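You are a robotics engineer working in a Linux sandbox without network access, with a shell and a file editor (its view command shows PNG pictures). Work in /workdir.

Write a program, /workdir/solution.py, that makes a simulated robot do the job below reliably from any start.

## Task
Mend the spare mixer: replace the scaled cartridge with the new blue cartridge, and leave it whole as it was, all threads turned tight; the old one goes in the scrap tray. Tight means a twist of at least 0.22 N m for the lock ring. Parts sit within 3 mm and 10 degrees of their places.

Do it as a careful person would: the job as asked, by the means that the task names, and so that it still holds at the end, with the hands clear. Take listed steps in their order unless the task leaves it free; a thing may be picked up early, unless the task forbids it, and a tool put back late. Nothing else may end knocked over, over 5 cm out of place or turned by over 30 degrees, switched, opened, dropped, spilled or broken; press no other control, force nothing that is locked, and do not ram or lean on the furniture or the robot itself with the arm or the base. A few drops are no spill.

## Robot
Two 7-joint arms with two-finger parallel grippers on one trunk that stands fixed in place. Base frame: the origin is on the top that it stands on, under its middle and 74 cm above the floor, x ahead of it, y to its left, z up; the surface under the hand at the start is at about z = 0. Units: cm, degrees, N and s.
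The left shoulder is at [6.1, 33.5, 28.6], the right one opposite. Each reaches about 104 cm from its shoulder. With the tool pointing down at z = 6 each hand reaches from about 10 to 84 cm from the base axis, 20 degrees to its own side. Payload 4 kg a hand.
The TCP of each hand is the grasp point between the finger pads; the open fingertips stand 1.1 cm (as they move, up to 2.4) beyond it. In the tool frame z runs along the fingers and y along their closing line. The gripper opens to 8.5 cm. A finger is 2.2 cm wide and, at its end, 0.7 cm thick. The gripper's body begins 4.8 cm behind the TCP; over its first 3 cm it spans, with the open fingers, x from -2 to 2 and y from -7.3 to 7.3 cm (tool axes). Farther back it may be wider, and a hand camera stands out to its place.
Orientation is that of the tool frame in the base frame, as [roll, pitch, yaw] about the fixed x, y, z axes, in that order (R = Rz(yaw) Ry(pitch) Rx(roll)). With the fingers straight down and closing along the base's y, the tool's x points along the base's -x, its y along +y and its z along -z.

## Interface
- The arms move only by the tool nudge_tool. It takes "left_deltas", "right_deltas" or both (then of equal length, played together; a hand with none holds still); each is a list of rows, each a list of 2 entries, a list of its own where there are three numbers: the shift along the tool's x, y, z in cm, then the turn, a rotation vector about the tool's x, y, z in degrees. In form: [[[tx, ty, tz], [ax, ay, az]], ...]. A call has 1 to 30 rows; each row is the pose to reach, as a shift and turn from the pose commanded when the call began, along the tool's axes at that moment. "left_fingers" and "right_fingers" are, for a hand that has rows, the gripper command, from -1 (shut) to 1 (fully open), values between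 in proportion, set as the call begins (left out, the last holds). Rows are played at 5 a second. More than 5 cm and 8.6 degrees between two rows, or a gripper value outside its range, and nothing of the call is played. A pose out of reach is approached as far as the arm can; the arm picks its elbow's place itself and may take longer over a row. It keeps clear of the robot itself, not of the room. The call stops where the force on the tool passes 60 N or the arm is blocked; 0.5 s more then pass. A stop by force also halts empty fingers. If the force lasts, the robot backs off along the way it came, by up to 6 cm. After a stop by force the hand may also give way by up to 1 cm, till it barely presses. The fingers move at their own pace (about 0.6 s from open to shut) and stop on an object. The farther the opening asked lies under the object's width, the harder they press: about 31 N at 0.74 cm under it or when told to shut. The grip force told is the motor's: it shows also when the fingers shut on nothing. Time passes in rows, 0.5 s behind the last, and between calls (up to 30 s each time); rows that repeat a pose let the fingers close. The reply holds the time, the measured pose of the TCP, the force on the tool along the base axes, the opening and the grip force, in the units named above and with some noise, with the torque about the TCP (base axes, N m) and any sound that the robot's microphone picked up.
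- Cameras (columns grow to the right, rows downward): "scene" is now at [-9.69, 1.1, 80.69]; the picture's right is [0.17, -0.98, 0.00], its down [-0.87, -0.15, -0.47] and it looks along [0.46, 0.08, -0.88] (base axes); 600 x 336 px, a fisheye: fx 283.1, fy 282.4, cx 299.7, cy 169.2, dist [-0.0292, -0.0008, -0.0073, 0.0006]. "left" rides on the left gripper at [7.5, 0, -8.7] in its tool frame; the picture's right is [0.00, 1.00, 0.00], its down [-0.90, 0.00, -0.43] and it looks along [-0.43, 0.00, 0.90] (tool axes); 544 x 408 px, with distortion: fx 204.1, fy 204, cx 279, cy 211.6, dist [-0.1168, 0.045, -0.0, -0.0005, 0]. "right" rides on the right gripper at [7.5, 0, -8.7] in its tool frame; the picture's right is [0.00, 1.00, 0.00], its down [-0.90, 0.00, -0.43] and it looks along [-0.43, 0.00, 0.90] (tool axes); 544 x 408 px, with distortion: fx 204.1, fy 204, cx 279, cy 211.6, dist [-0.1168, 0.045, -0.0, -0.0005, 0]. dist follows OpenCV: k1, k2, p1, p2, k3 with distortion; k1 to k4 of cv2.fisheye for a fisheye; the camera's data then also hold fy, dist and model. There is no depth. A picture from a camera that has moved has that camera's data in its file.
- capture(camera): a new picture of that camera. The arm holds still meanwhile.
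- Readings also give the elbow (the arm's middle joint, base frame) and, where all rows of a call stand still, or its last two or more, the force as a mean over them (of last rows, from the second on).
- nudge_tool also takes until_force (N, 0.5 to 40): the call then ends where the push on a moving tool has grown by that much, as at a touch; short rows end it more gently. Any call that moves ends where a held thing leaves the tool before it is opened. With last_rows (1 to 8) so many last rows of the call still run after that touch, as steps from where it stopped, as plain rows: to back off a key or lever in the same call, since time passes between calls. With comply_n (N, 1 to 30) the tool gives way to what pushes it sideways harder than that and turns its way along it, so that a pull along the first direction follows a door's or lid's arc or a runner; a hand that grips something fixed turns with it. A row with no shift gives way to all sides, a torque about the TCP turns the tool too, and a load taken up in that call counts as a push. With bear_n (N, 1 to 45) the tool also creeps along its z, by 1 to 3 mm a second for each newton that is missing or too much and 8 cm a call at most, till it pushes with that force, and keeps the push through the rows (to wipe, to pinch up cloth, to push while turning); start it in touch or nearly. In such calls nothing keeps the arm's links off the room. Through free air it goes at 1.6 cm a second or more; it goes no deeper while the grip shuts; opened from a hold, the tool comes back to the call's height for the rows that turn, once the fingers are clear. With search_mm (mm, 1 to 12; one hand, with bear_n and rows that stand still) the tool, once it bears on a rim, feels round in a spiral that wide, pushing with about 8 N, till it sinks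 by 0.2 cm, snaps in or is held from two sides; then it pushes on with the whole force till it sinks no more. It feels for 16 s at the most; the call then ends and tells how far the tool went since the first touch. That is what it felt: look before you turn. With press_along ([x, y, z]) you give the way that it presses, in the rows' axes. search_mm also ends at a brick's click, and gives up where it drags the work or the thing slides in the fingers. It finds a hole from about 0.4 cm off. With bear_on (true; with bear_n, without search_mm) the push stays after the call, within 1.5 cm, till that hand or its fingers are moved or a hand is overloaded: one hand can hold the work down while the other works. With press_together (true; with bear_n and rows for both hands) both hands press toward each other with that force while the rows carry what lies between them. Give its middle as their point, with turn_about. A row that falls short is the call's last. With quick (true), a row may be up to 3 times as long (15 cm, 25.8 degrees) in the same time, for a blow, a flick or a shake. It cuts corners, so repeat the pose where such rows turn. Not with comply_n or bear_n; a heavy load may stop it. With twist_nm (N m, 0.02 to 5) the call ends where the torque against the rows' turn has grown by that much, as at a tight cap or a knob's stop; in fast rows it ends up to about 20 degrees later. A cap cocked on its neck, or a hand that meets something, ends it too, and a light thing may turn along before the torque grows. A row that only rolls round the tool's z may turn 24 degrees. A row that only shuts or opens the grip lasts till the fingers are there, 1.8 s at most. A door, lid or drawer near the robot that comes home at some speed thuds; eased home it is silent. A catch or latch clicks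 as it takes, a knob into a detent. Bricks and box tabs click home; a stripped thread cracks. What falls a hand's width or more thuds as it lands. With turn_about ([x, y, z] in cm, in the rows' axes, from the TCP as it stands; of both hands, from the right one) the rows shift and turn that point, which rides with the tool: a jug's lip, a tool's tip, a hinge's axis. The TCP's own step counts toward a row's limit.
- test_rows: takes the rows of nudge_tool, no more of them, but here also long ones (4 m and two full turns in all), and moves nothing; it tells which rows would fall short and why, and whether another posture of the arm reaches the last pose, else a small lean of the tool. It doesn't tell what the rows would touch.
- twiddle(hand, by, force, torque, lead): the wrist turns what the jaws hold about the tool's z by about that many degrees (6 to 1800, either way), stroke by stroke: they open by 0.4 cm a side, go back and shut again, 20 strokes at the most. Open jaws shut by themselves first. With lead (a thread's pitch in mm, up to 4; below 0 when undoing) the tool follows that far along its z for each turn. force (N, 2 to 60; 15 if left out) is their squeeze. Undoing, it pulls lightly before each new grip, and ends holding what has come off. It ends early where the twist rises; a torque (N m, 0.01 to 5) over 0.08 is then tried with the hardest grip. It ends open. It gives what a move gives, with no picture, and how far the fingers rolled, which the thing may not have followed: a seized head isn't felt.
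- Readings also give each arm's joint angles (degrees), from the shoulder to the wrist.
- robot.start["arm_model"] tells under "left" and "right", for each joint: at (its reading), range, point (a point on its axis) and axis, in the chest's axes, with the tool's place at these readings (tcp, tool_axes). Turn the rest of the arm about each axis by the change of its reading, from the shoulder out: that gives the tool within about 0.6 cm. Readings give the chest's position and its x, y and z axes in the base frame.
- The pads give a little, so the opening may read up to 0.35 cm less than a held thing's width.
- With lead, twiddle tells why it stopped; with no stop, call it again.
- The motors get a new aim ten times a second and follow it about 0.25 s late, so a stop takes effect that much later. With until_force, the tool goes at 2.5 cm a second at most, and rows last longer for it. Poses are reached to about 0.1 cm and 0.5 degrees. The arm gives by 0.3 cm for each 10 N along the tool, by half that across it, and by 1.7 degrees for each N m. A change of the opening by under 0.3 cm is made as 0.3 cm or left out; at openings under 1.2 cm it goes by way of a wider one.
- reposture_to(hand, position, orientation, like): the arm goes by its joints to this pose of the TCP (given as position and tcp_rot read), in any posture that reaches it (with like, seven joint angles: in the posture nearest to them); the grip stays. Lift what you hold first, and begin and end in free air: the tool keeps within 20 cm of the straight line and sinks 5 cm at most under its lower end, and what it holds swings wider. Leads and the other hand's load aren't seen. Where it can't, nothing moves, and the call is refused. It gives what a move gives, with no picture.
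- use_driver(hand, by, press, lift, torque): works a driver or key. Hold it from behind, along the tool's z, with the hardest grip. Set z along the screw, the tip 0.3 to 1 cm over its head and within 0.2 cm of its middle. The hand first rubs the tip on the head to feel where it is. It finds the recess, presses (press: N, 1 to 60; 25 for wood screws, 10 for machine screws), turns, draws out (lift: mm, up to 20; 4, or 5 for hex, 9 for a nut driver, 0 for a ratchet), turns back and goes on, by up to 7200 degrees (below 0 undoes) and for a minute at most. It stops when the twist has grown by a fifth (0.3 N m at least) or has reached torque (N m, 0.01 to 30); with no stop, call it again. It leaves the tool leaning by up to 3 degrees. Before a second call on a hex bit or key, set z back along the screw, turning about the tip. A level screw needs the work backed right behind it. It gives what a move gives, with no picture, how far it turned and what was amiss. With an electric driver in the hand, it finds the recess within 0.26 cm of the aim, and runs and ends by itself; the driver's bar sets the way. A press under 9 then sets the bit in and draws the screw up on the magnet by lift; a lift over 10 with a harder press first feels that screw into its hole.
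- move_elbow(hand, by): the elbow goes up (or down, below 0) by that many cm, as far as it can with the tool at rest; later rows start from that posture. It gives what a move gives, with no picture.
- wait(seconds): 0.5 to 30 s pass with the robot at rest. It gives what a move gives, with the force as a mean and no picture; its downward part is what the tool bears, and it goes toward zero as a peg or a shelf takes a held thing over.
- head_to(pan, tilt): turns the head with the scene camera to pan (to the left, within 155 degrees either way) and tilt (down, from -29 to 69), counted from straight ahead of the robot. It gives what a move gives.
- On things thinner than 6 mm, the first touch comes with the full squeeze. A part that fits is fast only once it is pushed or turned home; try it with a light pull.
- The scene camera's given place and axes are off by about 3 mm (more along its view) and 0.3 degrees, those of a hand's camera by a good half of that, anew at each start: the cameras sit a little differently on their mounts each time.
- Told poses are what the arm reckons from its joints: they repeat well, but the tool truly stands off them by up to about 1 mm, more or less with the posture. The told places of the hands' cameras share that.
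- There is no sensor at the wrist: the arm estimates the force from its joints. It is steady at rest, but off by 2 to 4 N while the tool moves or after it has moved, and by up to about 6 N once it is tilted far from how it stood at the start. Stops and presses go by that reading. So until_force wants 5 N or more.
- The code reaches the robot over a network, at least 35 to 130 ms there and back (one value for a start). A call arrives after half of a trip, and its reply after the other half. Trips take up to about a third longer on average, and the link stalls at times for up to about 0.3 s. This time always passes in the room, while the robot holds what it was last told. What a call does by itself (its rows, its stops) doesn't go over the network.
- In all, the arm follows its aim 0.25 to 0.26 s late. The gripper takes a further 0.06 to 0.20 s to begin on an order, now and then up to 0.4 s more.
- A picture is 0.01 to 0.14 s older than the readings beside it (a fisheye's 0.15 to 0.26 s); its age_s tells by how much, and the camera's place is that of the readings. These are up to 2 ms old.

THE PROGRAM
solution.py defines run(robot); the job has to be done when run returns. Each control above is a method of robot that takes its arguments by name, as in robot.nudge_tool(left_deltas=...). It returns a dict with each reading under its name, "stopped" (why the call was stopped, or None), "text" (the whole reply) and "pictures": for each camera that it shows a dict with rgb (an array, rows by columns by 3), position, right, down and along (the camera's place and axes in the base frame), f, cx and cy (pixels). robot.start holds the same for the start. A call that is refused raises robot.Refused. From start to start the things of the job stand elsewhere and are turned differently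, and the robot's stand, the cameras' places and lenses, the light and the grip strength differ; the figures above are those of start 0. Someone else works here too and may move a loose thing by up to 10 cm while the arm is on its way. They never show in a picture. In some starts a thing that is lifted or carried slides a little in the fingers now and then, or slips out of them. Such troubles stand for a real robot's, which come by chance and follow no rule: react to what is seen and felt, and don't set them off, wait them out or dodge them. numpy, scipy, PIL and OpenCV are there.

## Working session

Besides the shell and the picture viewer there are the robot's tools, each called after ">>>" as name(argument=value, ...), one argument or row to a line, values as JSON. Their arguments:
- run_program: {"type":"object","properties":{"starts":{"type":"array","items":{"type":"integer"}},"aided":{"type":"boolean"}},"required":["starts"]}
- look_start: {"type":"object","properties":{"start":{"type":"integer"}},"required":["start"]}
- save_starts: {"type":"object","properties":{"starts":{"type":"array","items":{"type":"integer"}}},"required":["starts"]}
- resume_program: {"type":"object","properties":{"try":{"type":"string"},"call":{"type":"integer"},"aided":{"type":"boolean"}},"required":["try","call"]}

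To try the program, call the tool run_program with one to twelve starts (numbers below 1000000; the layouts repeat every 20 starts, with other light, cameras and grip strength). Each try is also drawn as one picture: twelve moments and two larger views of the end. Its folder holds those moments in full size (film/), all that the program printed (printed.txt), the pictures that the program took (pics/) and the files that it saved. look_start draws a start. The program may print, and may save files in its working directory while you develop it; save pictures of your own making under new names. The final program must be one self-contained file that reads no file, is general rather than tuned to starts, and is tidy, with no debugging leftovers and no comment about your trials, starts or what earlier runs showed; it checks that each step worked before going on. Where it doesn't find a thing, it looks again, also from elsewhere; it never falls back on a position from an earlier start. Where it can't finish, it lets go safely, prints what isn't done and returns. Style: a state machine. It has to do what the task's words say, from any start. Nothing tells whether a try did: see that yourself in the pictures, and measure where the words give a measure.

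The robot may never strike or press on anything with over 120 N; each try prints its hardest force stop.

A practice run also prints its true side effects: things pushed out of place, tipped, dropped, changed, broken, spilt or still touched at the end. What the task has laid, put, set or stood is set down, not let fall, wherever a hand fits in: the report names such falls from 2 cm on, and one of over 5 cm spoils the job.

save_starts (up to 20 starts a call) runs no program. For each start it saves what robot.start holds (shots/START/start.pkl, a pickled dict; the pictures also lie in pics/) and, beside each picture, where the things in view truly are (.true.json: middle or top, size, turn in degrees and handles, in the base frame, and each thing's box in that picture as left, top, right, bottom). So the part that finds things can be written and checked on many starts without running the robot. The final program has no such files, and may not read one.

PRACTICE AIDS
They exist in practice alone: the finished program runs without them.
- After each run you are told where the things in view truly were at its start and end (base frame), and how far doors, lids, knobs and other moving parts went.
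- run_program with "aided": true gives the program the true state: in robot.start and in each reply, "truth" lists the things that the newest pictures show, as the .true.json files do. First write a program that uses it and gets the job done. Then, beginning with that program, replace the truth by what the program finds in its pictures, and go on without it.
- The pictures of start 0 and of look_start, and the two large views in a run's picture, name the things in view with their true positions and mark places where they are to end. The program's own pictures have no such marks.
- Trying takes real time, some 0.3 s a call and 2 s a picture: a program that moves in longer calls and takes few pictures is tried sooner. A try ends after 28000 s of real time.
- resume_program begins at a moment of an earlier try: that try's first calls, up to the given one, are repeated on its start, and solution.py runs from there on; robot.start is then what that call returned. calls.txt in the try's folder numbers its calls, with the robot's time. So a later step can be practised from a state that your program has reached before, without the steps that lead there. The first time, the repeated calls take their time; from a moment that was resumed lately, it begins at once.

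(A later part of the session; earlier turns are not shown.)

```bash
cd /workdir/dev && wc -l sol.py && sed -n 1,420p sol.py
```

```text
1270 sol.py
"""Swap the cartridge of a single-lever mixer.

The left arm does the work, guided by the camera on its hand. After every step it
looks down into the mixer, and the part that it sees on top decides the next state.

Lengths are in cm and angles in degrees. A pose is [x, y, z, yaw, tilt, roll]: a frame
with z up, rolled about x, tilted about y and then turned about the vertical. A part's
frame sits at the foot of its axis, with x along the spout once it is home. The hand's
frame sits at the TCP, with z up the wrist and the camera on the side of -x.
"""
import re
from collections import Counter
from contextlib import suppress
from dataclasses import dataclass
from itertools import islice, product
from typing import Callable

import cv2
import numpy as np
from scipy.ndimage import gaussian_filter1d
from scipy.spatial.transform import Rotation

X, Y, Z, YAW, TILT, ROLL = range(6)


class Trouble(Exception):
    """A step did not work."""


# ---------------------------------------------------------------- geometry

def make_pose(xy=(0, 0), z=0.0, yaw=0.0, tilt=0.0, roll=0.0):
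    return np.array([xy[X], xy[Y], z, yaw, tilt, roll], float)


def raised(pose, by):
    return pose + make_pose(z=by)


def at_height(pose, z):
    return raised(pose, z - pose[Z])


def shifted(pose, ahead, left):
    """The pose moved on its level, ahead along its yaw and to the left of that."""
    return np.r_[place(make_pose(pose, *pose[2:4]), (ahead, left, 0)), pose[3:]]


def frame(pose):
    return Rotation.from_euler("ZYX", pose[3:], degrees=True).as_matrix()


def angles_of(axes):
    yaw, tilt, roll = Rotation.from_matrix(axes).as_euler("ZYX", degrees=True)
    return wrap(yaw, YAW_LOW), tilt, roll


def place(pose, points):
    return np.asarray(points, float) @ frame(pose).T + pose[:3]


def wrap(angle, low=-180):
    return (angle - low) % 360 + low


def bearing(vector):
    return np.degrees(np.arctan2(vector[Y], vector[X]))


def apart(a, b):
    return np.hypot(a[X] - b[X], a[Y] - b[Y])


@dataclass
class Box:
    """An upright prism on a rectangle with rounded corners. Its pose lies in its top."""
    pose: np.ndarray
    half: tuple = (0.0, 0.0)
    rounding: float = 0.0
    depth: float = 0.0

    def outside(self, points):
        """How far points lie outside it, seen from above; below zero within."""
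        local = (np.asarray(points)[..., :2] - self.pose[:2]) @ frame(self.pose)[:2, :2]
        over = np.abs(local) - self.half
        within = np.minimum(over.max(-1), 0)
        return np.linalg.norm(np.maximum(over, 0), axis=-1) + within - self.rounding

    def corners(self, margin=0.0):
        rim = arc(self.rounding + margin + 1e-3, 0, count=16)[:, :3]
        rim += np.sign(rim) * [*self.half, 0]
        return place(self.pose, np.vstack([rim, rim - [0, 0, self.depth]]))


# An edge is a row of points with their tangents, run with the inside on its left.

def arc(radius, z, start=0, end=360, count=48):
    turn = np.radians(start + (end - start) * (np.arange(count) + 0.5) / count)
    cos, sin = np.cos(turn), np.sin(turn)
    return np.c_[radius * cos, radius * sin, 0 * turn + z, -sin, cos, 0 * turn]


def line(start, end, count):
    way = np.subtract(end, start)
    points = start + (np.arange(count)[:, None] + 0.5) / count * way
    return np.c_[points, np.tile(way / np.linalg.norm(way), (count, 1))]


def square(half, z):
    side = line((half, -0.7 * half, z), (half, 0.7 * half, z), 6).reshape(-1, 3)
    turns = [make_pose(yaw=yaw) for yaw in (0, 90, 180, 270)]
    return np.vstack([place(turn, side).reshape(-1, 6) for turn in turns])


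def turned_shape(*profile):
    """Points on a round body, from its radii and their heights."""
    return np.vstack([arc(radius, z, count=16)[:, :3] for radius, z in profile])


# ---------------------------------------------------------------- colours

LIGHT, WARMTH, GREEN = range(3)


def is_chrome(colour):
    return (np.abs(colour[..., WARMTH]) < 0.06) & (np.abs(colour[..., GREEN]) < 0.02)


def is_brass(colour):
    return (colour[..., WARMTH] > 0.2) & (colour[..., GREEN] > 0.035)


def is_blue(colour):
    return colour[..., WARMTH] < -0.1


def is_red(colour):
    return colour[..., GREEN] < -0.08


def is_wood(colour):
    return colour[..., WARMTH] > 0.13


def is_scale(colour):
    return (np.abs(colour[..., WARMTH] - 0.11) < 0.055) & (colour[..., GREEN] > 0.002)


def white_balance(rgb):
    """Gains that turn the room's prevailing grey into a neutral mid grey."""
    pixels = cv2.blur(rgb.astype(np.float32), (5, 5))[::3, ::3].reshape(-1, 3)
    pixels = pixels[(pixels.min(1) > 35) & (pixels.max(1) < 245)]
    tint = np.log(pixels / pixels[:, 1:2])
    warmth = tint[:, 0] - tint[:, 2]
    grey = warmth < np.percentile(warmth, 60)
    for _ in range(3):
        grey = np.abs(tint - np.median(tint[grey], 0)).max(1) < 0.08
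    return 120 / np.median(pixels[grey], 0)


# How the colour changes across an edge, going outward.
ANY = (0, 0, 0)
WARMER = (0, 1, 0)
LIGHTER = (1, 0, 0)
OFF_CHROME = (-0.4, 0.9, 0)
OFF_BRASS = (0, -0.5, -0.8)
ONTO_BRASS = (0, 0.5, 0.8)


# ---------------------------------------------------------------- the things

@dataclass(frozen=True, eq=False)
class Part:
    name: str
    colour: Callable
    area: float             # seen from above
    shape: tuple            # cylinders as (x, bottom, top, radius)
    edges: tuple            # what shows from above when it stands loose
    skin: np.ndarray        # points on it that show its colour
    rests: tuple            # the tilts and rolls in which it may lie after a fall
    pinches: tuple          # where it can be taken then, as (point, closing lines, width)
    width: float            # where it is gripped
    grip: float             # the TCP's height over its foot
    seat: float             # its foot's height when it is home
    entry: float            # how far above the seat it first meets the mixer
    caught: float           # up to this far above the seat it cannot fall off
    probe: tuple            # opening, and the TCP's height with the fingertips on it at home
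    grip_turns: tuple = ()  # the hand's yaw against its own; any, if it is round
    snaps: bool = False     # whether it clicks home


ACROSS = arc(1, 0, -7.5, 172.5, 12)[:, :3]
ALONG = np.array([(0, 0, 1.0)])
ANY_TILT = ((0, 0), (35, 0), (90, 0), (145, 0), (180, 0))
CARTRIDGE = dict(
    area=9.6, shape=((0, 0, 3.6, 1.9), (0, 3.6, 4.9, 1.25), (0, 4.9, 6.8, 0.65)),
    edges=((arc(1.71, 3.6, -160, 160, 60), WARMER), (square(0.46, 6.8), ANY)),
    skin=turned_shape((1.7, 0), (1.7, 1.8), (1.7, 3.6), (1.2, 4.9)), rests=((0, 0), (90, 0)),
    pinches=(((0, 0, 2.2), ACROSS, 3.5), ((0, 0, 3.4), ALONG, 6.8)),
    width=0.9, grip=7.4, seat=11.75, entry=3.5, caught=2.0, probe=(0.0, 20.9),
    grip_turns=(0, 90, 180, 270))
OLD = Part("scaled cartridge", is_scale, **CARTRIDGE)
BLUE = Part("blue cartridge", is_blue, **CARTRIDGE)
RING = Part(
    "lock ring", is_brass, area=18.0, shape=((0, 0, 1.7, 2.45),),
    edges=((arc(2.32, 1.7), (0, -0.3, -0.95)), (arc(1.3, 1.7), (0.7, 0, 0.7))),
    skin=turned_shape((2.35, 0), (2.35, 1.7), (1.9, 1.7), (1.4, 1.7)), rests=ANY_TILT,
    pinches=(((0, 0, 0.85), ACROSS, 4.87),),
    width=4.87, grip=2.25, seat=14.1, entry=3.2, caught=2.2, probe=(3.2, 18.1))
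DOME = Part(
    "dome cover", is_chrome, area=23.0, shape=((0, 0, 2.9, 2.75),),
    edges=((arc(2.6, 2.0), WARMER), (arc(1.28, 2.9), LIGHTER)),
    skin=turned_shape((2.7, 0), (2.6, 1.9), (2.1, 2.6), (1.4, 2.9)), rests=ANY_TILT,
    pinches=(((0, 0, 1.1), ACROSS, 5.5),),
    width=5.5, grip=2.5, seat=13.85, entry=2.4, caught=1.35, probe=(3.0, 19.05), snaps=True)
HANDLE = Part(
    "handle", is_chrome, area=19.0,
    shape=((0, 0, 2.5, 1.7), (2.5, 1.0, 2.3, 1.0), (4.2, 1.4, 2.5, 1.0),
           (5.9, 1.7, 2.7, 1.0), (7.6, 2.0, 2.9, 1.0)),
    edges=((arc(1.7, 1.85, 35, 325, 40), ANY),
           (np.vstack([line((2.2, -0.76, 1.9), (8.2, -0.76, 2.85), 16),
                       line((8.2, 0.76, 2.85), (2.2, 0.76, 1.9), 16)]), WARMER),
           (line((8.35, -0.5, 2.9), (8.35, 0.5, 2.9), 8), WARMER)),
    skin=np.vstack([turned_shape((1.65, 0), (1.6, 1.8), (0.7, 2.5)),
                    *(line((1.9, y, 1.9 - z), (8.5, y, 2.9 - z), 8)[:, :3]
                      for y in (-0.7, 0.7) for z in (0, 0.6))]),
    rests=((0, 0), (19, 0), (4, 180), (7, 90), (7, -90)),
    pinches=(((0, 0, 1.1), ACROSS[3:10], 3.4), ((0, 0, 1.25), ALONG, 2.5),
             ((3.4, 0, 1.8), ACROSS[6:7], 1.5)),
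    width=3.4, grip=2.6, seat=17.05, entry=1.6, caught=1.0, probe=(0.0, 21.63),
    grip_turns=(0, 180), snaps=True)
STACK = (None, BLUE, RING, DOME, HANDLE)

# The mixer's top from above, and the parts that may then be uppermost.
MIXER_TOPS = (
    (((arc(2.75, 15.95, 25, 335, 60), OFF_CHROME),), (HANDLE,)),
    (((arc(2.75, 15.95, 25, 335, 60), OFF_CHROME), (arc(1.33, 16.7), LIGHTER)), (DOME,)),
    (((arc(2.35, 15.8), OFF_BRASS), (arc(1.32, 15.8), ONTO_BRASS)), (RING,)),
    (((arc(2.25, 15.2), OFF_BRASS), (arc(1.77, 15.2), ONTO_BRASS)), (OLD, BLUE, None)))
BOARD_TOP, BLOCK_TOP, NECK_TOP, STEM_TOP = 1.0, 5.0, 15.2, 18.6
TRAY_FLOOR, TRAY_RIM = 1.4, 3.5
PITCH, THREAD_TURN = 0.15, 1080
TIGHT = 0.35            # N m, with a margin over what is asked

FLIP = np.diag([-1.0, 1.0, -1.0])       # from the hand's frame to the tool's
CAMERA = np.array([-7.5, 0.0, 8.7])
FINGER_ROW = 235        # below this row of its pictures the hand sees itself
YAW_LOW = -45           # the wrist's whole turn begins here
MID_YAW = 120           # and has about its middle here
STROKE = (15, 255)      # the wrist's yaws between which the ring is turned
PROBES = ((0, 0), (-0.17, 0), (0.17, 0), (0, 0.17), (0, -0.17), (-0.34, 0), (0.34, 0))
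SAFE_HEIGHT = 31.0      # here the fingers pass over everything on the bench
CEILING = 34.0          # up to here the wrist passes under the shelf


# ---------------------------------------------------------------- seeing

@dataclass
class Blob:
    area: float
    middle: np.ndarray
    core: np.ndarray        # the middle of the largest circle within it
    girth: float            # that circle's radius
    box: Box                # the smallest rectangle round it, x along its length


class View:
    """A picture, held as light, warmth and green, with its camera's geometry."""

    def __init__(self, picture, gain, shift=0.0):
        red, green, blue = cv2.split(picture["rgb"].astype(np.float32) * np.float32(gain))
        total = red + green + blue + 20
        self.colour = cv2.merge([np.log(total / 380), (red - blue) / total,
                                 (green - (red + blue) / 2) / total])
        self.smooth = cv2.GaussianBlur(self.colour, (0, 0), 1.0)
        u, _, vt = np.linalg.svd([picture["right"], picture["down"], picture["along"]])
        self.axes = u @ vt
        self.position = np.add(picture["position"], shift)
        self.focal = np.array([picture["f"], picture.get("fy", picture["f"])])
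        self.centre = np.array([picture["cx"], picture["cy"]])
        self.dist = picture["dist"]
        self.fisheye = "fish" in picture["model"]

    def project(self, points):
        local = (points - self.position) @ self.axes.T
        xy = local[..., :2] / np.maximum(local[..., 2:], 1e-3)
        r2, k = (xy ** 2).sum(-1, keepdims=True), self.dist
        if self.fisheye:
            r = np.sqrt(r2) + 1e-9
            t = np.arctan(r)
            xy = xy * t / r * np.polyval([k[3], k[2], k[1], k[0], 1], t * t)
        else:
            x, y = xy[..., :1], xy[..., 1:]
            skew = [2 * k[2] * x * y + k[3] * (r2 + 2 * x * x),
                    2 * k[3] * x * y + k[2] * (r2 + 2 * y * y)]
            xy = xy * np.polyval([k[4], k[1], k[0], 1], r2) + np.concatenate(skew, -1)
        return xy * self.focal + self.centre

    def read(self, pixels, image=None):
        grid = pixels.astype(np.float32).reshape(len(pixels), -1, 2)
        values = cv2.remap(self.colour if image is None else image, grid, None, cv2.INTER_LINEAR)
        return values.reshape(pixels.shape[:-1] + (-1,))

    def colour_at(self, points):
        return self.read(self.project(points))

    def covered(self, boxes, margin=0.0):
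        """The pixels that these boxes cover."""
        mask = np.zeros(self.colour.shape[:2], np.uint8)
        for box in boxes:
            pixels = self.project(box.corners(margin)).clip(-1e4, 1e4).astype(np.int32)
            cv2.fillConvexPoly(mask, cv2.convexHull(pixels), 1)
        return mask > 0

    def blobs(self, mask, z, bridge=0.3, step=0.1, reach=42):
        """The patches of a mask, laid on the level z, the largest first."""
        mask = mask.astype(np.float32)
        if not self.fisheye:
            mask[FINGER_ROW:] = 0
        origin = (self.position + self.axes[2] * (z - self.position[Z]) / self.axes[2, Z])[:2] - reach
        ticks = np.arange(0, 2 * reach, step)
        xs, ys = np.meshgrid(ticks + origin[X], ticks + origin[Y])
        plan = np.uint8(self.read(self.project(np.dstack([xs, ys, 0 * xs + z])), mask)[..., 0] > 0.5)
        for operation, size in ((cv2.MORPH_OPEN, 0.3), (cv2.MORPH_CLOSE, bridge)):
            plan = cv2.morphologyEx(plan, operation, np.ones((int(size / step) | 1,) * 2, np.uint8))
        found = []
        for contour in cv2.findContours(plan, cv2.RETR_EXTERNAL, cv2.CHAIN_APPROX_SIMPLE)[0]:
            if cv2.contourArea(contour) * step ** 2 < 2:
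                continue
            filled = cv2.drawContours(np.zeros_like(plan), [contour], 0, 1, -1)
            depth = cv2.distanceTransform(filled, cv2.DIST_L2, 5)
            middle, core = (np.argwhere(patch).mean(0)[::-1] * step + origin
                            for patch in (filled, depth > 0.95 * depth.max()))
            centre, size, yaw = cv2.minAreaRect(contour)
            pose = make_pose(np.multiply(centre, step) + origin, z, yaw + 90 * (size[1] > size[0]))
            box = Box(pose, (max(size) * step / 2, min(size) * step / 2))
            found.append(Blob(filled.sum() * step ** 2, middle, core, depth.max() * step, box))
        return sorted(found, key=lambda blob: -blob.area)

    def edge_strength(self, pixels, along, sense, offsets):
        """How clearly an edge of the given sense shows at each offset across each point."""
        across = along @ [[0, 1], [-1, 0]]
        grid = (pixels[:, None, None] + offsets[:, None, None] * across[:, None, None]
                + np.array([[-1], [0], [1]]) * along[:, None, None])
        step = offsets[1] - offsets[0]
        slope = gaussian_filter1d(self.read(grid).mean(2), 0.7 / step, axis=1, order=1)
        slope *= np.array([1.0, 3.5, 6.0]) / step
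        return np.where(sense.any(1)[:, None], np.maximum((slope * sense[:, None]).sum(2), 0),
                        np.linalg.norm(slope, axis=2))

    def fit(self, edges, pose, reach=0.8, turn=0):
        """Shift and turn a model onto the picture. Gives its pose and the share of it that shows."""
        model = np.vstack([points for points, _ in edges])
        member = np.repeat(np.eye(len(edges)), [len(points) for points, _ in edges], axis=0)
        sense = member @ [change for _, change in edges]
        free = [X, Y, YAW] if turn else [X, Y]
        each, step = np.arange(len(model)), 0.25
        pose, swell = np.array(pose, float), np.zeros(len(edges))

        def measure(moves):
            pixels = self.project(place(pose, model[:, :3]))
            along = self.project(place(pose, model[:, :3] + 0.01 * model[:, 3:])) - pixels
            along /= np.linalg.norm(along, axis=1, keepdims=True)
            nudged = [self.project(place(pose + 0.01 * unit, model[:, :3])) for unit in np.eye(6)[:4]]
            rates = ((np.array(nudged) - pixels) * (along @ [[0, 1], [-1, 0]])).sum(2).T / 0.01
            span = int((np.abs(moves @ rates.T).max() + 5) / step)
            offsets = np.arange(-span, span + 1) * step
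            return rates, offsets, self.edge_strength(pixels, along, sense, offsets)

        shifts = np.arange(-reach, reach + 0.01, 0.06)
        moves = np.stack(np.meshgrid(shifts, shifts, 0, np.arange(-turn, turn + 1)), -1).reshape(-1, 4)
        rates, offsets, strength = measure(moves)
        index = np.rint((moves @ rates.T - offsets[0]) / step).astype(int)
        pose[:4] += moves[np.tanh(strength / 0.15)[each, index].mean(1).argmax()]

        for _ in range(3):
            rates, offsets, strength = measure(np.zeros(4))
            inner = strength[:, 1:-1]
            peaks = inner * (inner >= strength[:, :-2]) * (inner > strength[:, 2:])
            near = np.exp(-0.5 * ((offsets[1:-1] - (member @ swell)[:, None]) / 1.2) ** 2)
            best = (peaks * near).argmax(1) + 1
            before, top, after = (strength[each, best + k] for k in (-1, 0, 1))
            seen = offsets[best] + step / 2 * (before - after) / np.minimum(before - 2 * top + after, -1e-6)
            trust = np.tanh(top / 0.12) ** 2 * (np.abs(seen) < 3)
            system = np.c_[rates[:, free], member]
            damping = np.diag([0.01] * len(free) + [1.5] * len(edges))
            answer = np.r_[np.zeros(len(free)), swell]
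            for _ in range(6):
                weighted = system.T * trust / (1 + ((seen - system @ answer) / 0.5) ** 2) ** 2
                answer = np.linalg.solve(weighted @ system + damping, weighted @ seen)
            pose[free] += answer[:len(free)]
            swell = answer[len(free):]
        good = (top > 0.06) & (np.abs(seen - system @ answer) < 0.6) & (np.abs(seen) < 2)
        return pose, np.mean(good @ member / member.sum(0))


def find_board(view):
    for blob in view.blobs(is_wood(view.smooth), BOARD_TOP, bridge=2.0, step=0.25, reach=60):
        if 26 < blob.box.half[0] < 30.5 and 12 < blob.box.half[1] < 15.5:
            blob.box.pose[YAW] = blob.box.pose[YAW] % 180
            return blob.box
    return None


def find_tray(view):
    for blob in view.blobs(is_red(view.smooth), TRAY_RIM - 0.5, bridge=1.0):
        if 4.5 < blob.box.half[0] < 7 and 3.5 < blob.box.half[1] < 6:
            return Box(at_height(blob.box.pose, TRAY_RIM), (5.5, 4.5), depth=TRAY_RIM - BOARD_TOP)
    return None


def find_mixer(view, board):
    """The mixer's rough pose: a metal disc with the spout for a tail."""
    metal = is_chrome(view.smooth) | is_brass(view.smooth)
    inland = Box(board.pose, np.subtract(board.half, 1.0))
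    for blob in view.blobs(metal & view.covered([inland]), NECK_TOP):
        if 2.0 < blob.girth < 3.8 and blob.box.half[0] > 6:
            return make_pose(blob.core, yaw=bearing(blob.middle - blob.core))
    return None
```

```bash
cd /workdir/dev && sed -n 420,860p sol.py
```

```text
def uppermost(view, mixer):
    """Tell the part on top of the mixer by the colours round its axis."""
    def zone(z, inner, outer):
        rings = [arc(radius, z)[:, :3] for radius in np.linspace(inner, outer, 4)]
        return np.median(view.colour_at(place(mixer, np.vstack(rings))), 0)

    collar, body, neck = zone(16.5, 0.8, 1.1), zone(15.5, 1.45, 1.65), zone(15.5, 1.92, 2.15)
    if neck[WARMTH] < 0.15:
        return HANDLE if is_chrome(collar) else DOME
    if is_brass(body):
        return RING
    if is_blue(collar):
        return BLUE
    return OLD if collar[LIGHT] - neck[LIGHT] > -0.35 else None


def read_mixer(view, guess):
    """The mixer's pose and its uppermost part, from a picture taken straight above it."""
    fits = [(*view.fit(edges, guess), parts) for edges, parts in MIXER_TOPS]
    for pose, quality, parts in sorted(fits, key=lambda fitted: -fitted[1]):
        part = uppermost(view, pose)
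        if quality > 0.45 and part in parts:
            along, across = np.meshgrid(np.linspace(4, 11, 30), np.linspace(-1.8, 1.8, 61))
            for _ in range(5):
                warmth = view.colour_at(place(pose, np.dstack([along, across, 0 * along + 13])))[..., WARMTH]
                spout = np.clip((0.09 - warmth) / 0.04, 0, 1)
                pose[YAW] += bearing([(spout * along).sum(), (spout * across).sum()])
            if 0.3 < spout.mean() < 0.8:
                return pose, part
    return None


def key_yaw(view, pose):
    """The yaw of a standing blue cartridge, whose key points away from the spout."""
    level = make_pose(pose, pose[Z])
    rims = [arc(radius, 3.6, count=360)[:, :3] for radius in (1.86, 1.93, 2.0)]
    warmth = view.colour_at(place(level, rims))[..., WARMTH]
    blueness = np.clip(-warmth / 0.15, 0, 1).mean(0)
    return gaussian_filter1d(blueness, 5, mode="wrap").argmax() + 0.5 - 180


def handle_rest(view, guess):
    """The handle stands level, or has sunk onto its lever, which then looks shorter."""
    level = view.fit(HANDLE.edges[:2], make_pose(guess, *guess[2:4]), reach=1.2, turn=8)[0]
    end = line((7.65, -0.3, 2.9), (7.65, 0.3, 2.9), 5)[:, :3]
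    if is_wood(view.colour_at(place(level, end)).mean(0)):
        return shifted(level, -0.55, 0) + make_pose(z=0.58, tilt=19)
    return level


def read_part(view, part, guess):
    """A standing part's pose and how well it fits, from a picture taken straight above it."""
    if part is BLUE:
        guess = view.fit(part.edges[:1], guess)[0]
        guess[YAW] = key_yaw(view, guess)
    elif part is HANDLE:
        guess = handle_rest(view, guess)
    turn = 8 if part.grip_turns else 0
    pose = view.fit(part.edges, guess, turn=turn)[0]
    return view.fit(part.edges[:2], pose, reach=0.3, turn=turn // 4)


def stray_map(view, part, hidden):
    """How far each pixel lies from the part's colour, from 0 to 1; a little where that can't be told."""
    stray = cv2.distanceTransform(np.uint8(~part.colour(view.smooth)), cv2.DIST_L2, 3) / 6
    stray[view.covered(hidden, 0.2)] = 0.25
    stray[FINGER_ROW:] = 0.25
    return np.minimum(stray, 1) - 0.25


def read_fallen(views, part, near, hidden, ground):
    """The rest in which a part best keeps within its colour in all pictures, and how far it strays."""
    maps = [stray_map(view, part, hidden) for view in views]
    found = []
    for tilt, roll in part.rests:
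        rest = make_pose(tilt=tilt, roll=roll)
        skin = place(rest, part.skin)
        rest[:3] = -np.r_[skin[:, :2].mean(0), skin[:, Z].min()]
        skin += rest[:3]
        spot, yaw = np.asarray(near)[:2], 0.0
        for step, count, turn, turns in ((0.4, 8, 15, 12), (0.12, 4, 4, 3)):
            grid = np.mgrid[-count:count + 1, -count:count + 1].reshape(2, -1).T * step + spot
            spots, yaws = np.c_[grid, ground(grid)], yaw + turn * np.arange(-turns, turns + 1)
            points = spots[:, None, None] + [place(make_pose(yaw=yaw), skin) for yaw in yaws]
            strays = np.mean([view.read(view.project(points), stray).mean((2, 3))
                              for view, stray in zip(views, maps)], 0) + 0.25
            best = np.unravel_index(strays.argmin(), strays.shape)
            spot, yaw = grid[best[0]], yaws[best[1]]
        foot = place(make_pose(spot, spots[best[0], Z], yaw), rest[:3])
        found.append((np.r_[foot, yaw, tilt, roll], strays.min()))
    return min(found, key=lambda fitted: fitted[1])


# ---------------------------------------------------------------- moving

class Arm:
    """One arm, steered by poses of its hand."""

    def __init__(self, robot, side):
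        self.robot, self.side, self.reply = robot, side, robot.start
        self.latched = False        # whether a part was last heard to snap on, not to pop off

    def reading(self, name):
        return self.reply[f"{self.side}_{name}"]

    @property
    def opening(self):
        return self.reading("opening")

    @property
    def tool(self):
        return Rotation.from_euler("xyz", self.reading("tcp_rot"), degrees=True).as_matrix()

    @property
    def pose(self):
        return np.r_[self.reading("position"), angles_of(self.tool @ FLIP)]

    def rows(self, poses):
        rows, last = [], np.zeros(3)
        for pose in poses:
            turn = Rotation.from_matrix(self.tool.T @ frame(pose) @ FLIP).as_rotvec(degrees=True)
            long_way = turn * (1 - 360 / max(np.linalg.norm(turn), 1e-9))
            if turn @ last < 0 and np.linalg.norm(long_way - last) < np.linalg.norm(turn - last):
                turn = long_way
            rows.append([(self.tool.T @ (pose[:3] - self.pose[:3])).tolist(), turn.tolist()])
            last = turn
        return rows

    def way(self, goals, step, turn):
        """The poses along straight legs to the goals, with a pause at each corner."""
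        poses, here = [], self.pose
        for goal in goals:
            leg = goal - here
            count = max(np.linalg.norm(leg[:3]) / step, (np.linalg.norm(leg[3:]) + 1) / turn)
            poses += [*np.linspace(here, goal, int(count) + 2)[1:], goal]
            here = goal
        return poses

    def play(self, rows, opening=None, **options):
        """Play rows. Gives why the call was stopped, if it was."""
        options[f"{self.side}_deltas"] = rows
        if opening is not None:
            options[f"{self.side}_fingers"] = float(np.clip(opening / 4.25 - 1, -1, 1))
        self.reply = self.robot.nudge_tool(**options)
        for sound in re.findall("snap|pop", str(self.reply.get("heard"))):
            self.latched = sound == "snap"
        return self.reply["stopped"]

    def follow(self, goals, step=4.0, **options):
        poses = self.way(goals, step, 8.0)
        for first in range(0, len(poses), 30):
            if self.play(self.rows(poses[first:first + 30]), **options):
                break
        return self.reply["stopped"]

    def stay(self, rows=3, **options):
        return self.play([[[0, 0, 0], [0, 0, 0]]] * rows, **options)

    def roll(self, angle, rate, pitch=0.0, **options):
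        """Turn the hand about its own axis, rising along a thread of this pitch."""
        turns = np.linspace(0, angle, int(abs(angle) / rate) + 2)[1:].tolist()
        return self.play([[[0, 0, -pitch * turn / 360], [0, 0, -turn]] for turn in turns], **options)

    def is_cramped(self):
        """Whether the arm has twisted, or the wrist is wound the wrong way for its yaws."""
        joints = self.reading("joint angles")
        wound = joints[6] + self.pose[YAW] - MID_YAW
        return joints[1] < -15 or max(abs(joints[2]), abs(joints[4])) > 50 or abs(wound) > 150

    def raise_elbow(self):
        self.reply = self.robot.move_elbow(hand=self.side, by=40)

    def straighten(self):
        """Bring the elbow back up and the twisting joints back to their middle."""
        self.raise_elbow()
        like = [40, 10, 0, self.reading("joint angles")[3], 0, 60, 0]
        self.reply = self.robot.reposture_to(hand=self.side, position=self.reading("position"),
                                             orientation=[180, 0, MID_YAW - 180], like=like)

    def can_follow(self, goals):
        rows = self.rows(self.way(goals, 50.0, 80.0))
        return "every row is in reach" in self.robot.test_rows(**{f"{self.side}_deltas": rows})


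def hand_balls(opening):
    """Balls (x, y, z, radius) that fill the hand and the wrist, in the hand's frame."""
    side = opening / 2
    half = [(-0.7, side + 0.45, -1.8, 0.45), (0.7, side + 0.45, -1.8, 0.45),
            (-0.6, side + 0.55, -0.4, 0.55), (0.6, side + 0.55, -0.4, 0.55),
            (0, side + 1.1, 1.8, 1.2), (0, side + 1.2, 4.6, 1.9), (0, 4.6, 7.2, 2.1),
            (0, 1.5, 6.8, 2.2), (-6, 2.2, 12.5, 2.5)]
    middle = [(4.2, 0, 9.3, 2.0), (-8.3, 0, 9.3, 2.0), (-4.5, 0, 10, 2.0), (0, 0, 11, 4.2),
              (0, 0, 17, 4.5), (0, 0, 24, 5.0), (0, 0, 31, 6.5)]
    return np.vstack([half, np.multiply(half, [1, -1, 1, 1]), middle])


def underside(pose, balls):
    """The height of the lowest of the balls that ride on a pose."""
    return (place(pose, balls[:, :3])[:, Z] - balls[:, 3]).min()


def boxes_of(part, pose):
    """Upright cylinders round a part."""
    boxes = []
    for x, bottom, top, radius in part.shape:
        foot, head = place(pose, [(x, 0, bottom), (x, 0, top)])
        bulge = radius * abs(np.sin(np.radians(pose[TILT])))
        middle = make_pose((foot + head) / 2, head[Z] + bulge, pose[YAW])
        boxes.append(Box(middle, (apart(foot, head) / 2, 0), radius, head[Z] - foot[Z] + 2 * bulge))
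    return boxes


def clearance(poses, balls, boxes):
    """The least gap between balls that ride on these poses and the boxes."""
    points = np.array([place(pose, balls[:, :3]) for pose in poses])
    gaps = np.array([(box.outside(points), points[..., Z] - box.pose[Z]) for box in boxes])
    return (np.linalg.norm(np.maximum(gaps, 0), axis=1) - balls[:, 3]).min()


def hand_on(point, yaw, tilt, ground):
    """The hand with its pads on a point, or as little above it as keeps the fingertips off the ground."""
    hand = make_pose(point, point[Z], yaw, tilt)
    hand[:3] = place(hand, (0, 0, 1.4))
    return raised(hand, max(ground - underside(hand, hand_balls(0)[:4]), 0))


class Hold:
    """How a part sits in the hand."""

    def __init__(self, part, pose, hand, width):
        self.part, self.width = part, width
        self.axes = frame(hand).T @ frame(pose)
        self.offset = frame(hand).T @ (pose[:3] - hand[:3])
        self.balls = np.c_[part.skin @ self.axes.T + self.offset, np.zeros(len(part.skin))]

    def hand_for(self, pose):
        axes = frame(pose) @ self.axes.T
        return np.r_[pose[:3] - axes @ self.offset, angles_of(axes)]

    def landings(self):
        """Poses of the hand over level ground to let go in, with their costs, the best first.

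        The part is to be near upright, or else lever down, and to fall as little as can be.
        """
        upright = -np.degrees(np.arctan2(self.axes[X, Z], self.axes[Z, Z]))
        choices = []
        for tilt in (np.clip(upright, -75, 75), *range(-75, 76, 15)):
            hand = make_pose(tilt=tilt)
            up = (frame(hand) @ self.axes)[Z]
            rest = -underside(hand, self.balls)
            fall = max(-0.1 - underside(hand, hand_balls(self.width + 2)) - rest, 0)
            cost = np.degrees(np.arccos(np.clip(up[Z], -1, 1))) + 20 * up[X] + 6 * fall + 0.05 * abs(tilt)
            choices.append((cost, raised(hand, rest + fall)))
        return sorted(choices, key=lambda choice: choice[0])


# ---------------------------------------------------------------- the job

class Job:
    """The state machine. Each state does one step and returns the next state."""

    def __init__(self, robot):
        self.robot = robot
        self.arm = Arm(robot, "left")
        self.gain = None                # the hand camera's white balance
        self.camera_error = np.zeros(3)
        self.board = self.tray = self.mixer = None
        self.top = HANDLE               # the mixer's uppermost part
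        self.proud = 0.0                # how far that stands above its seat
        self.places = {}                # the poses of the loose parts
        self.held = None
        self.astray = None              # a part that has slipped from the hand
        self.rebuilding = False
        self.done = set()               # the parts that are where they are to end
        self.visits = Counter()

    def run(self):
        state = self.find_work
        while state:
            self.visits[state] += 1
            try:
                state = state()
            except (Trouble, self.robot.Refused) as trouble:
                print(f"{state.__name__}: {trouble}")
                state = None if state == self.leave else self.recover
            if state and (self.visits[self.recover] > 14 or self.visits[self.inspect] > 45):
                state = self.leave
        missing = [part.name for part in (OLD, *STACK[1:]) if part not in self.done]
        print(f"Not done: {', '.join(missing)} not in place." if missing else "The mixer is mended.")

    # ------------------------------------------------------------ states

    def find_work(self):
        """Find the board with the head's camera and take the right hand out of the way."""
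        for pan in (0, 25, -25):
            self.robot.head_to(pan=pan, tilt=62)
            picture = self.robot.capture(camera="scene")["pictures"]["scene"]
            board = find_board(View(picture, white_balance(picture["rgb"])))
            if board:
                idle = Arm(self.robot, "right")
                idle.raise_elbow()
                aside = make_pose(board.pose[:2] + [3, -43.5], CEILING - 1, -44)
                if idle.follow([at_height(idle.pose, aside[Z]), aside]):
                    raise Trouble("the right hand is blocked")
                self.board = board
                return self.survey
        print("The board is not to be seen.")
        return None

    def survey(self):
        """Find the mixer and the tray from above, and learn the hand camera's error."""
        self.mixer = None
        self.ease_arm()
        for spot in self.vantages():
            view = self.look_down(spot, 40, yaw=0)
            self.board = find_board(view) or self.board
            self.tray = find_tray(view) or self.tray
            mixer = find_mixer(view, self.board)
            if mixer is not None and self.tray:
                break
        else:
            raise Trouble("the mixer or the tray is not to be seen")
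        self.mixer = mixer
        for guess in self.sightings(view, BLUE)[:1]:
            self.places.setdefault(BLUE, guess)
        first, first_axes = self.look_into_mixer(yaw=0), frame(self.arm.pose)
        second, second_axes = self.look_into_mixer(yaw=180), frame(self.arm.pose)
        error = np.linalg.lstsq((first_axes - second_axes)[:2, :2], (second - first)[:2], rcond=None)[0]
        if np.linalg.norm(error) > 0.7:
            self.mixer = None
            raise Trouble("the mixer has moved")
        self.camera_error[:2] += error
        return self.inspect

    def inspect(self):
        """Look into the mixer and choose the next step."""
        self.ease_arm()
        self.look_into_mixer(yaw=90)
        if self.astray and self.astray is not self.top:
            return self.retrieve
        self.astray = None
        if self.top and self.top.snaps and not self.arm.latched:
            self.done.discard(self.top)
        self.rebuilding = self.top is None or self.rebuilding and self.top is not OLD
        if not self.rebuilding:
            return self.unscrew if self.top is RING else self.take_off
        if OLD not in self.done:
            return self.scrap
        if self.top and self.top not in self.done:
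            return self.tighten if self.top is RING else self.press_home
        return self.leave if self.top is HANDLE else self.put_on

    def take_off(self):
        """Pull the uppermost part off the mixer."""
        if self.top is OLD:
            self.look_at_tray()
        pose = raised(self.home(self.top), self.proud)
        hand = raised(pose, self.top.grip)
        self.reach_round(hand, self.top.width)
        self.grab(self.top, pose, hand, self.top.width)
        return self.put_away

    def unscrew(self):
        """Undo the ring stroke by stroke until a light pull brings it off."""
        rise = max(self.feel(RING), 0.0)
        hand = make_pose(self.mixer, RING.seat + RING.grip + rise, STROKE[0])
        self.reach_round(hand, RING.width)
        self.pinch(RING.width)
        if rise < 0.3:
            self.arm.roll(20, 10)
        to_go, stops = THREAD_TURN * (rise < 0.3), 0
        while stops < 4 and to_go > -THREAD_TURN:
            if to_go <= 0 and self.pull_ring():
                return self.put_away
            hand[Z] = RING.seat + RING.grip + PITCH * (THREAD_TURN - max(to_go, 0)) / 360
            gone, stopped = self.turn_ring(hand, STROKE[1], rate=15)
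            to_go -= gone
            stops = (stops if gone < 60 else 0) + stopped
        raise Trouble("the ring does not come off")

    def put_away(self):
        """Lift the held part clear of the mixer and set it down: in the tray, if it is scrap."""
        part = self.held.part
        self.move([raised(self.arm.pose, part.entry)], step=1.0)
        self.top = STACK[STACK.index(BLUE if part is OLD else part) - 1]
        self.proud = 0.0
        self.set_down()
        return self.inspect

    def scrap(self):
        """See that the old cartridge has been set down in the tray."""
        view = self.look_at_tray()
        floor = place(at_height(self.tray.pose, TRAY_FLOOR + 1), np.mgrid[-4:4:0.2, -3:3:0.2, 0:1].T[0])
        if OLD in self.places and is_scale(view.colour_at(floor)).mean() > 0.1:
            self.done.add(OLD)
        else:
            self.astray = OLD
        return self.inspect

    def retrieve(self):
        """Find a fallen part. Unless it stands ready to be taken, set it down upright in the open."""
        part = self.astray
        pose = self.search(part)
        if part is not OLD and frame(pose)[Z, Z] > 0.9 and self.ground(pose) == BOARD_TOP:
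            exact = self.measure(part, pose)
            if exact is not None and self.grasps(part, exact):
                self.astray = None
                return self.inspect
        self.take_as_it_lies(part, pose)
        self.set_down()
        if part is OLD:
            self.astray = None
        return self.inspect

    def put_on(self):
        """Fetch the next part and lower it into its place."""
        part = STACK[STACK.index(self.top) + 1]
        self.astray = part
        self.pick_up(part)
        home = self.home(part)
        if not part.grip_turns:
            home[YAW] = self.arm.pose[YAW]
        hand = self.held.hand_for(home)
        self.arm.latched = False
        above = raised(hand, part.entry + 1.4)
        self.travel(above)
        for x, y in PROBES:
            self.settle(shifted(above, x, y))
            if self.touch(hand[Z] - 0.8) < hand[Z] + part.caught:
                self.release()
                return self.inspect
            self.move([at_height(self.arm.pose, above[Z])], step=1.0)
        raise Trouble(f"the {part.name} does not go on")

    def tighten(self):
        """Screw the ring down stroke by stroke until it stops the wrist time after time."""
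        hand = make_pose(self.mixer, RING.seat + RING.grip + PITCH * THREAD_TURN / 360, STROKE[1])
        self.reach_round(hand, RING.width)
        self.pinch(RING.width)
```

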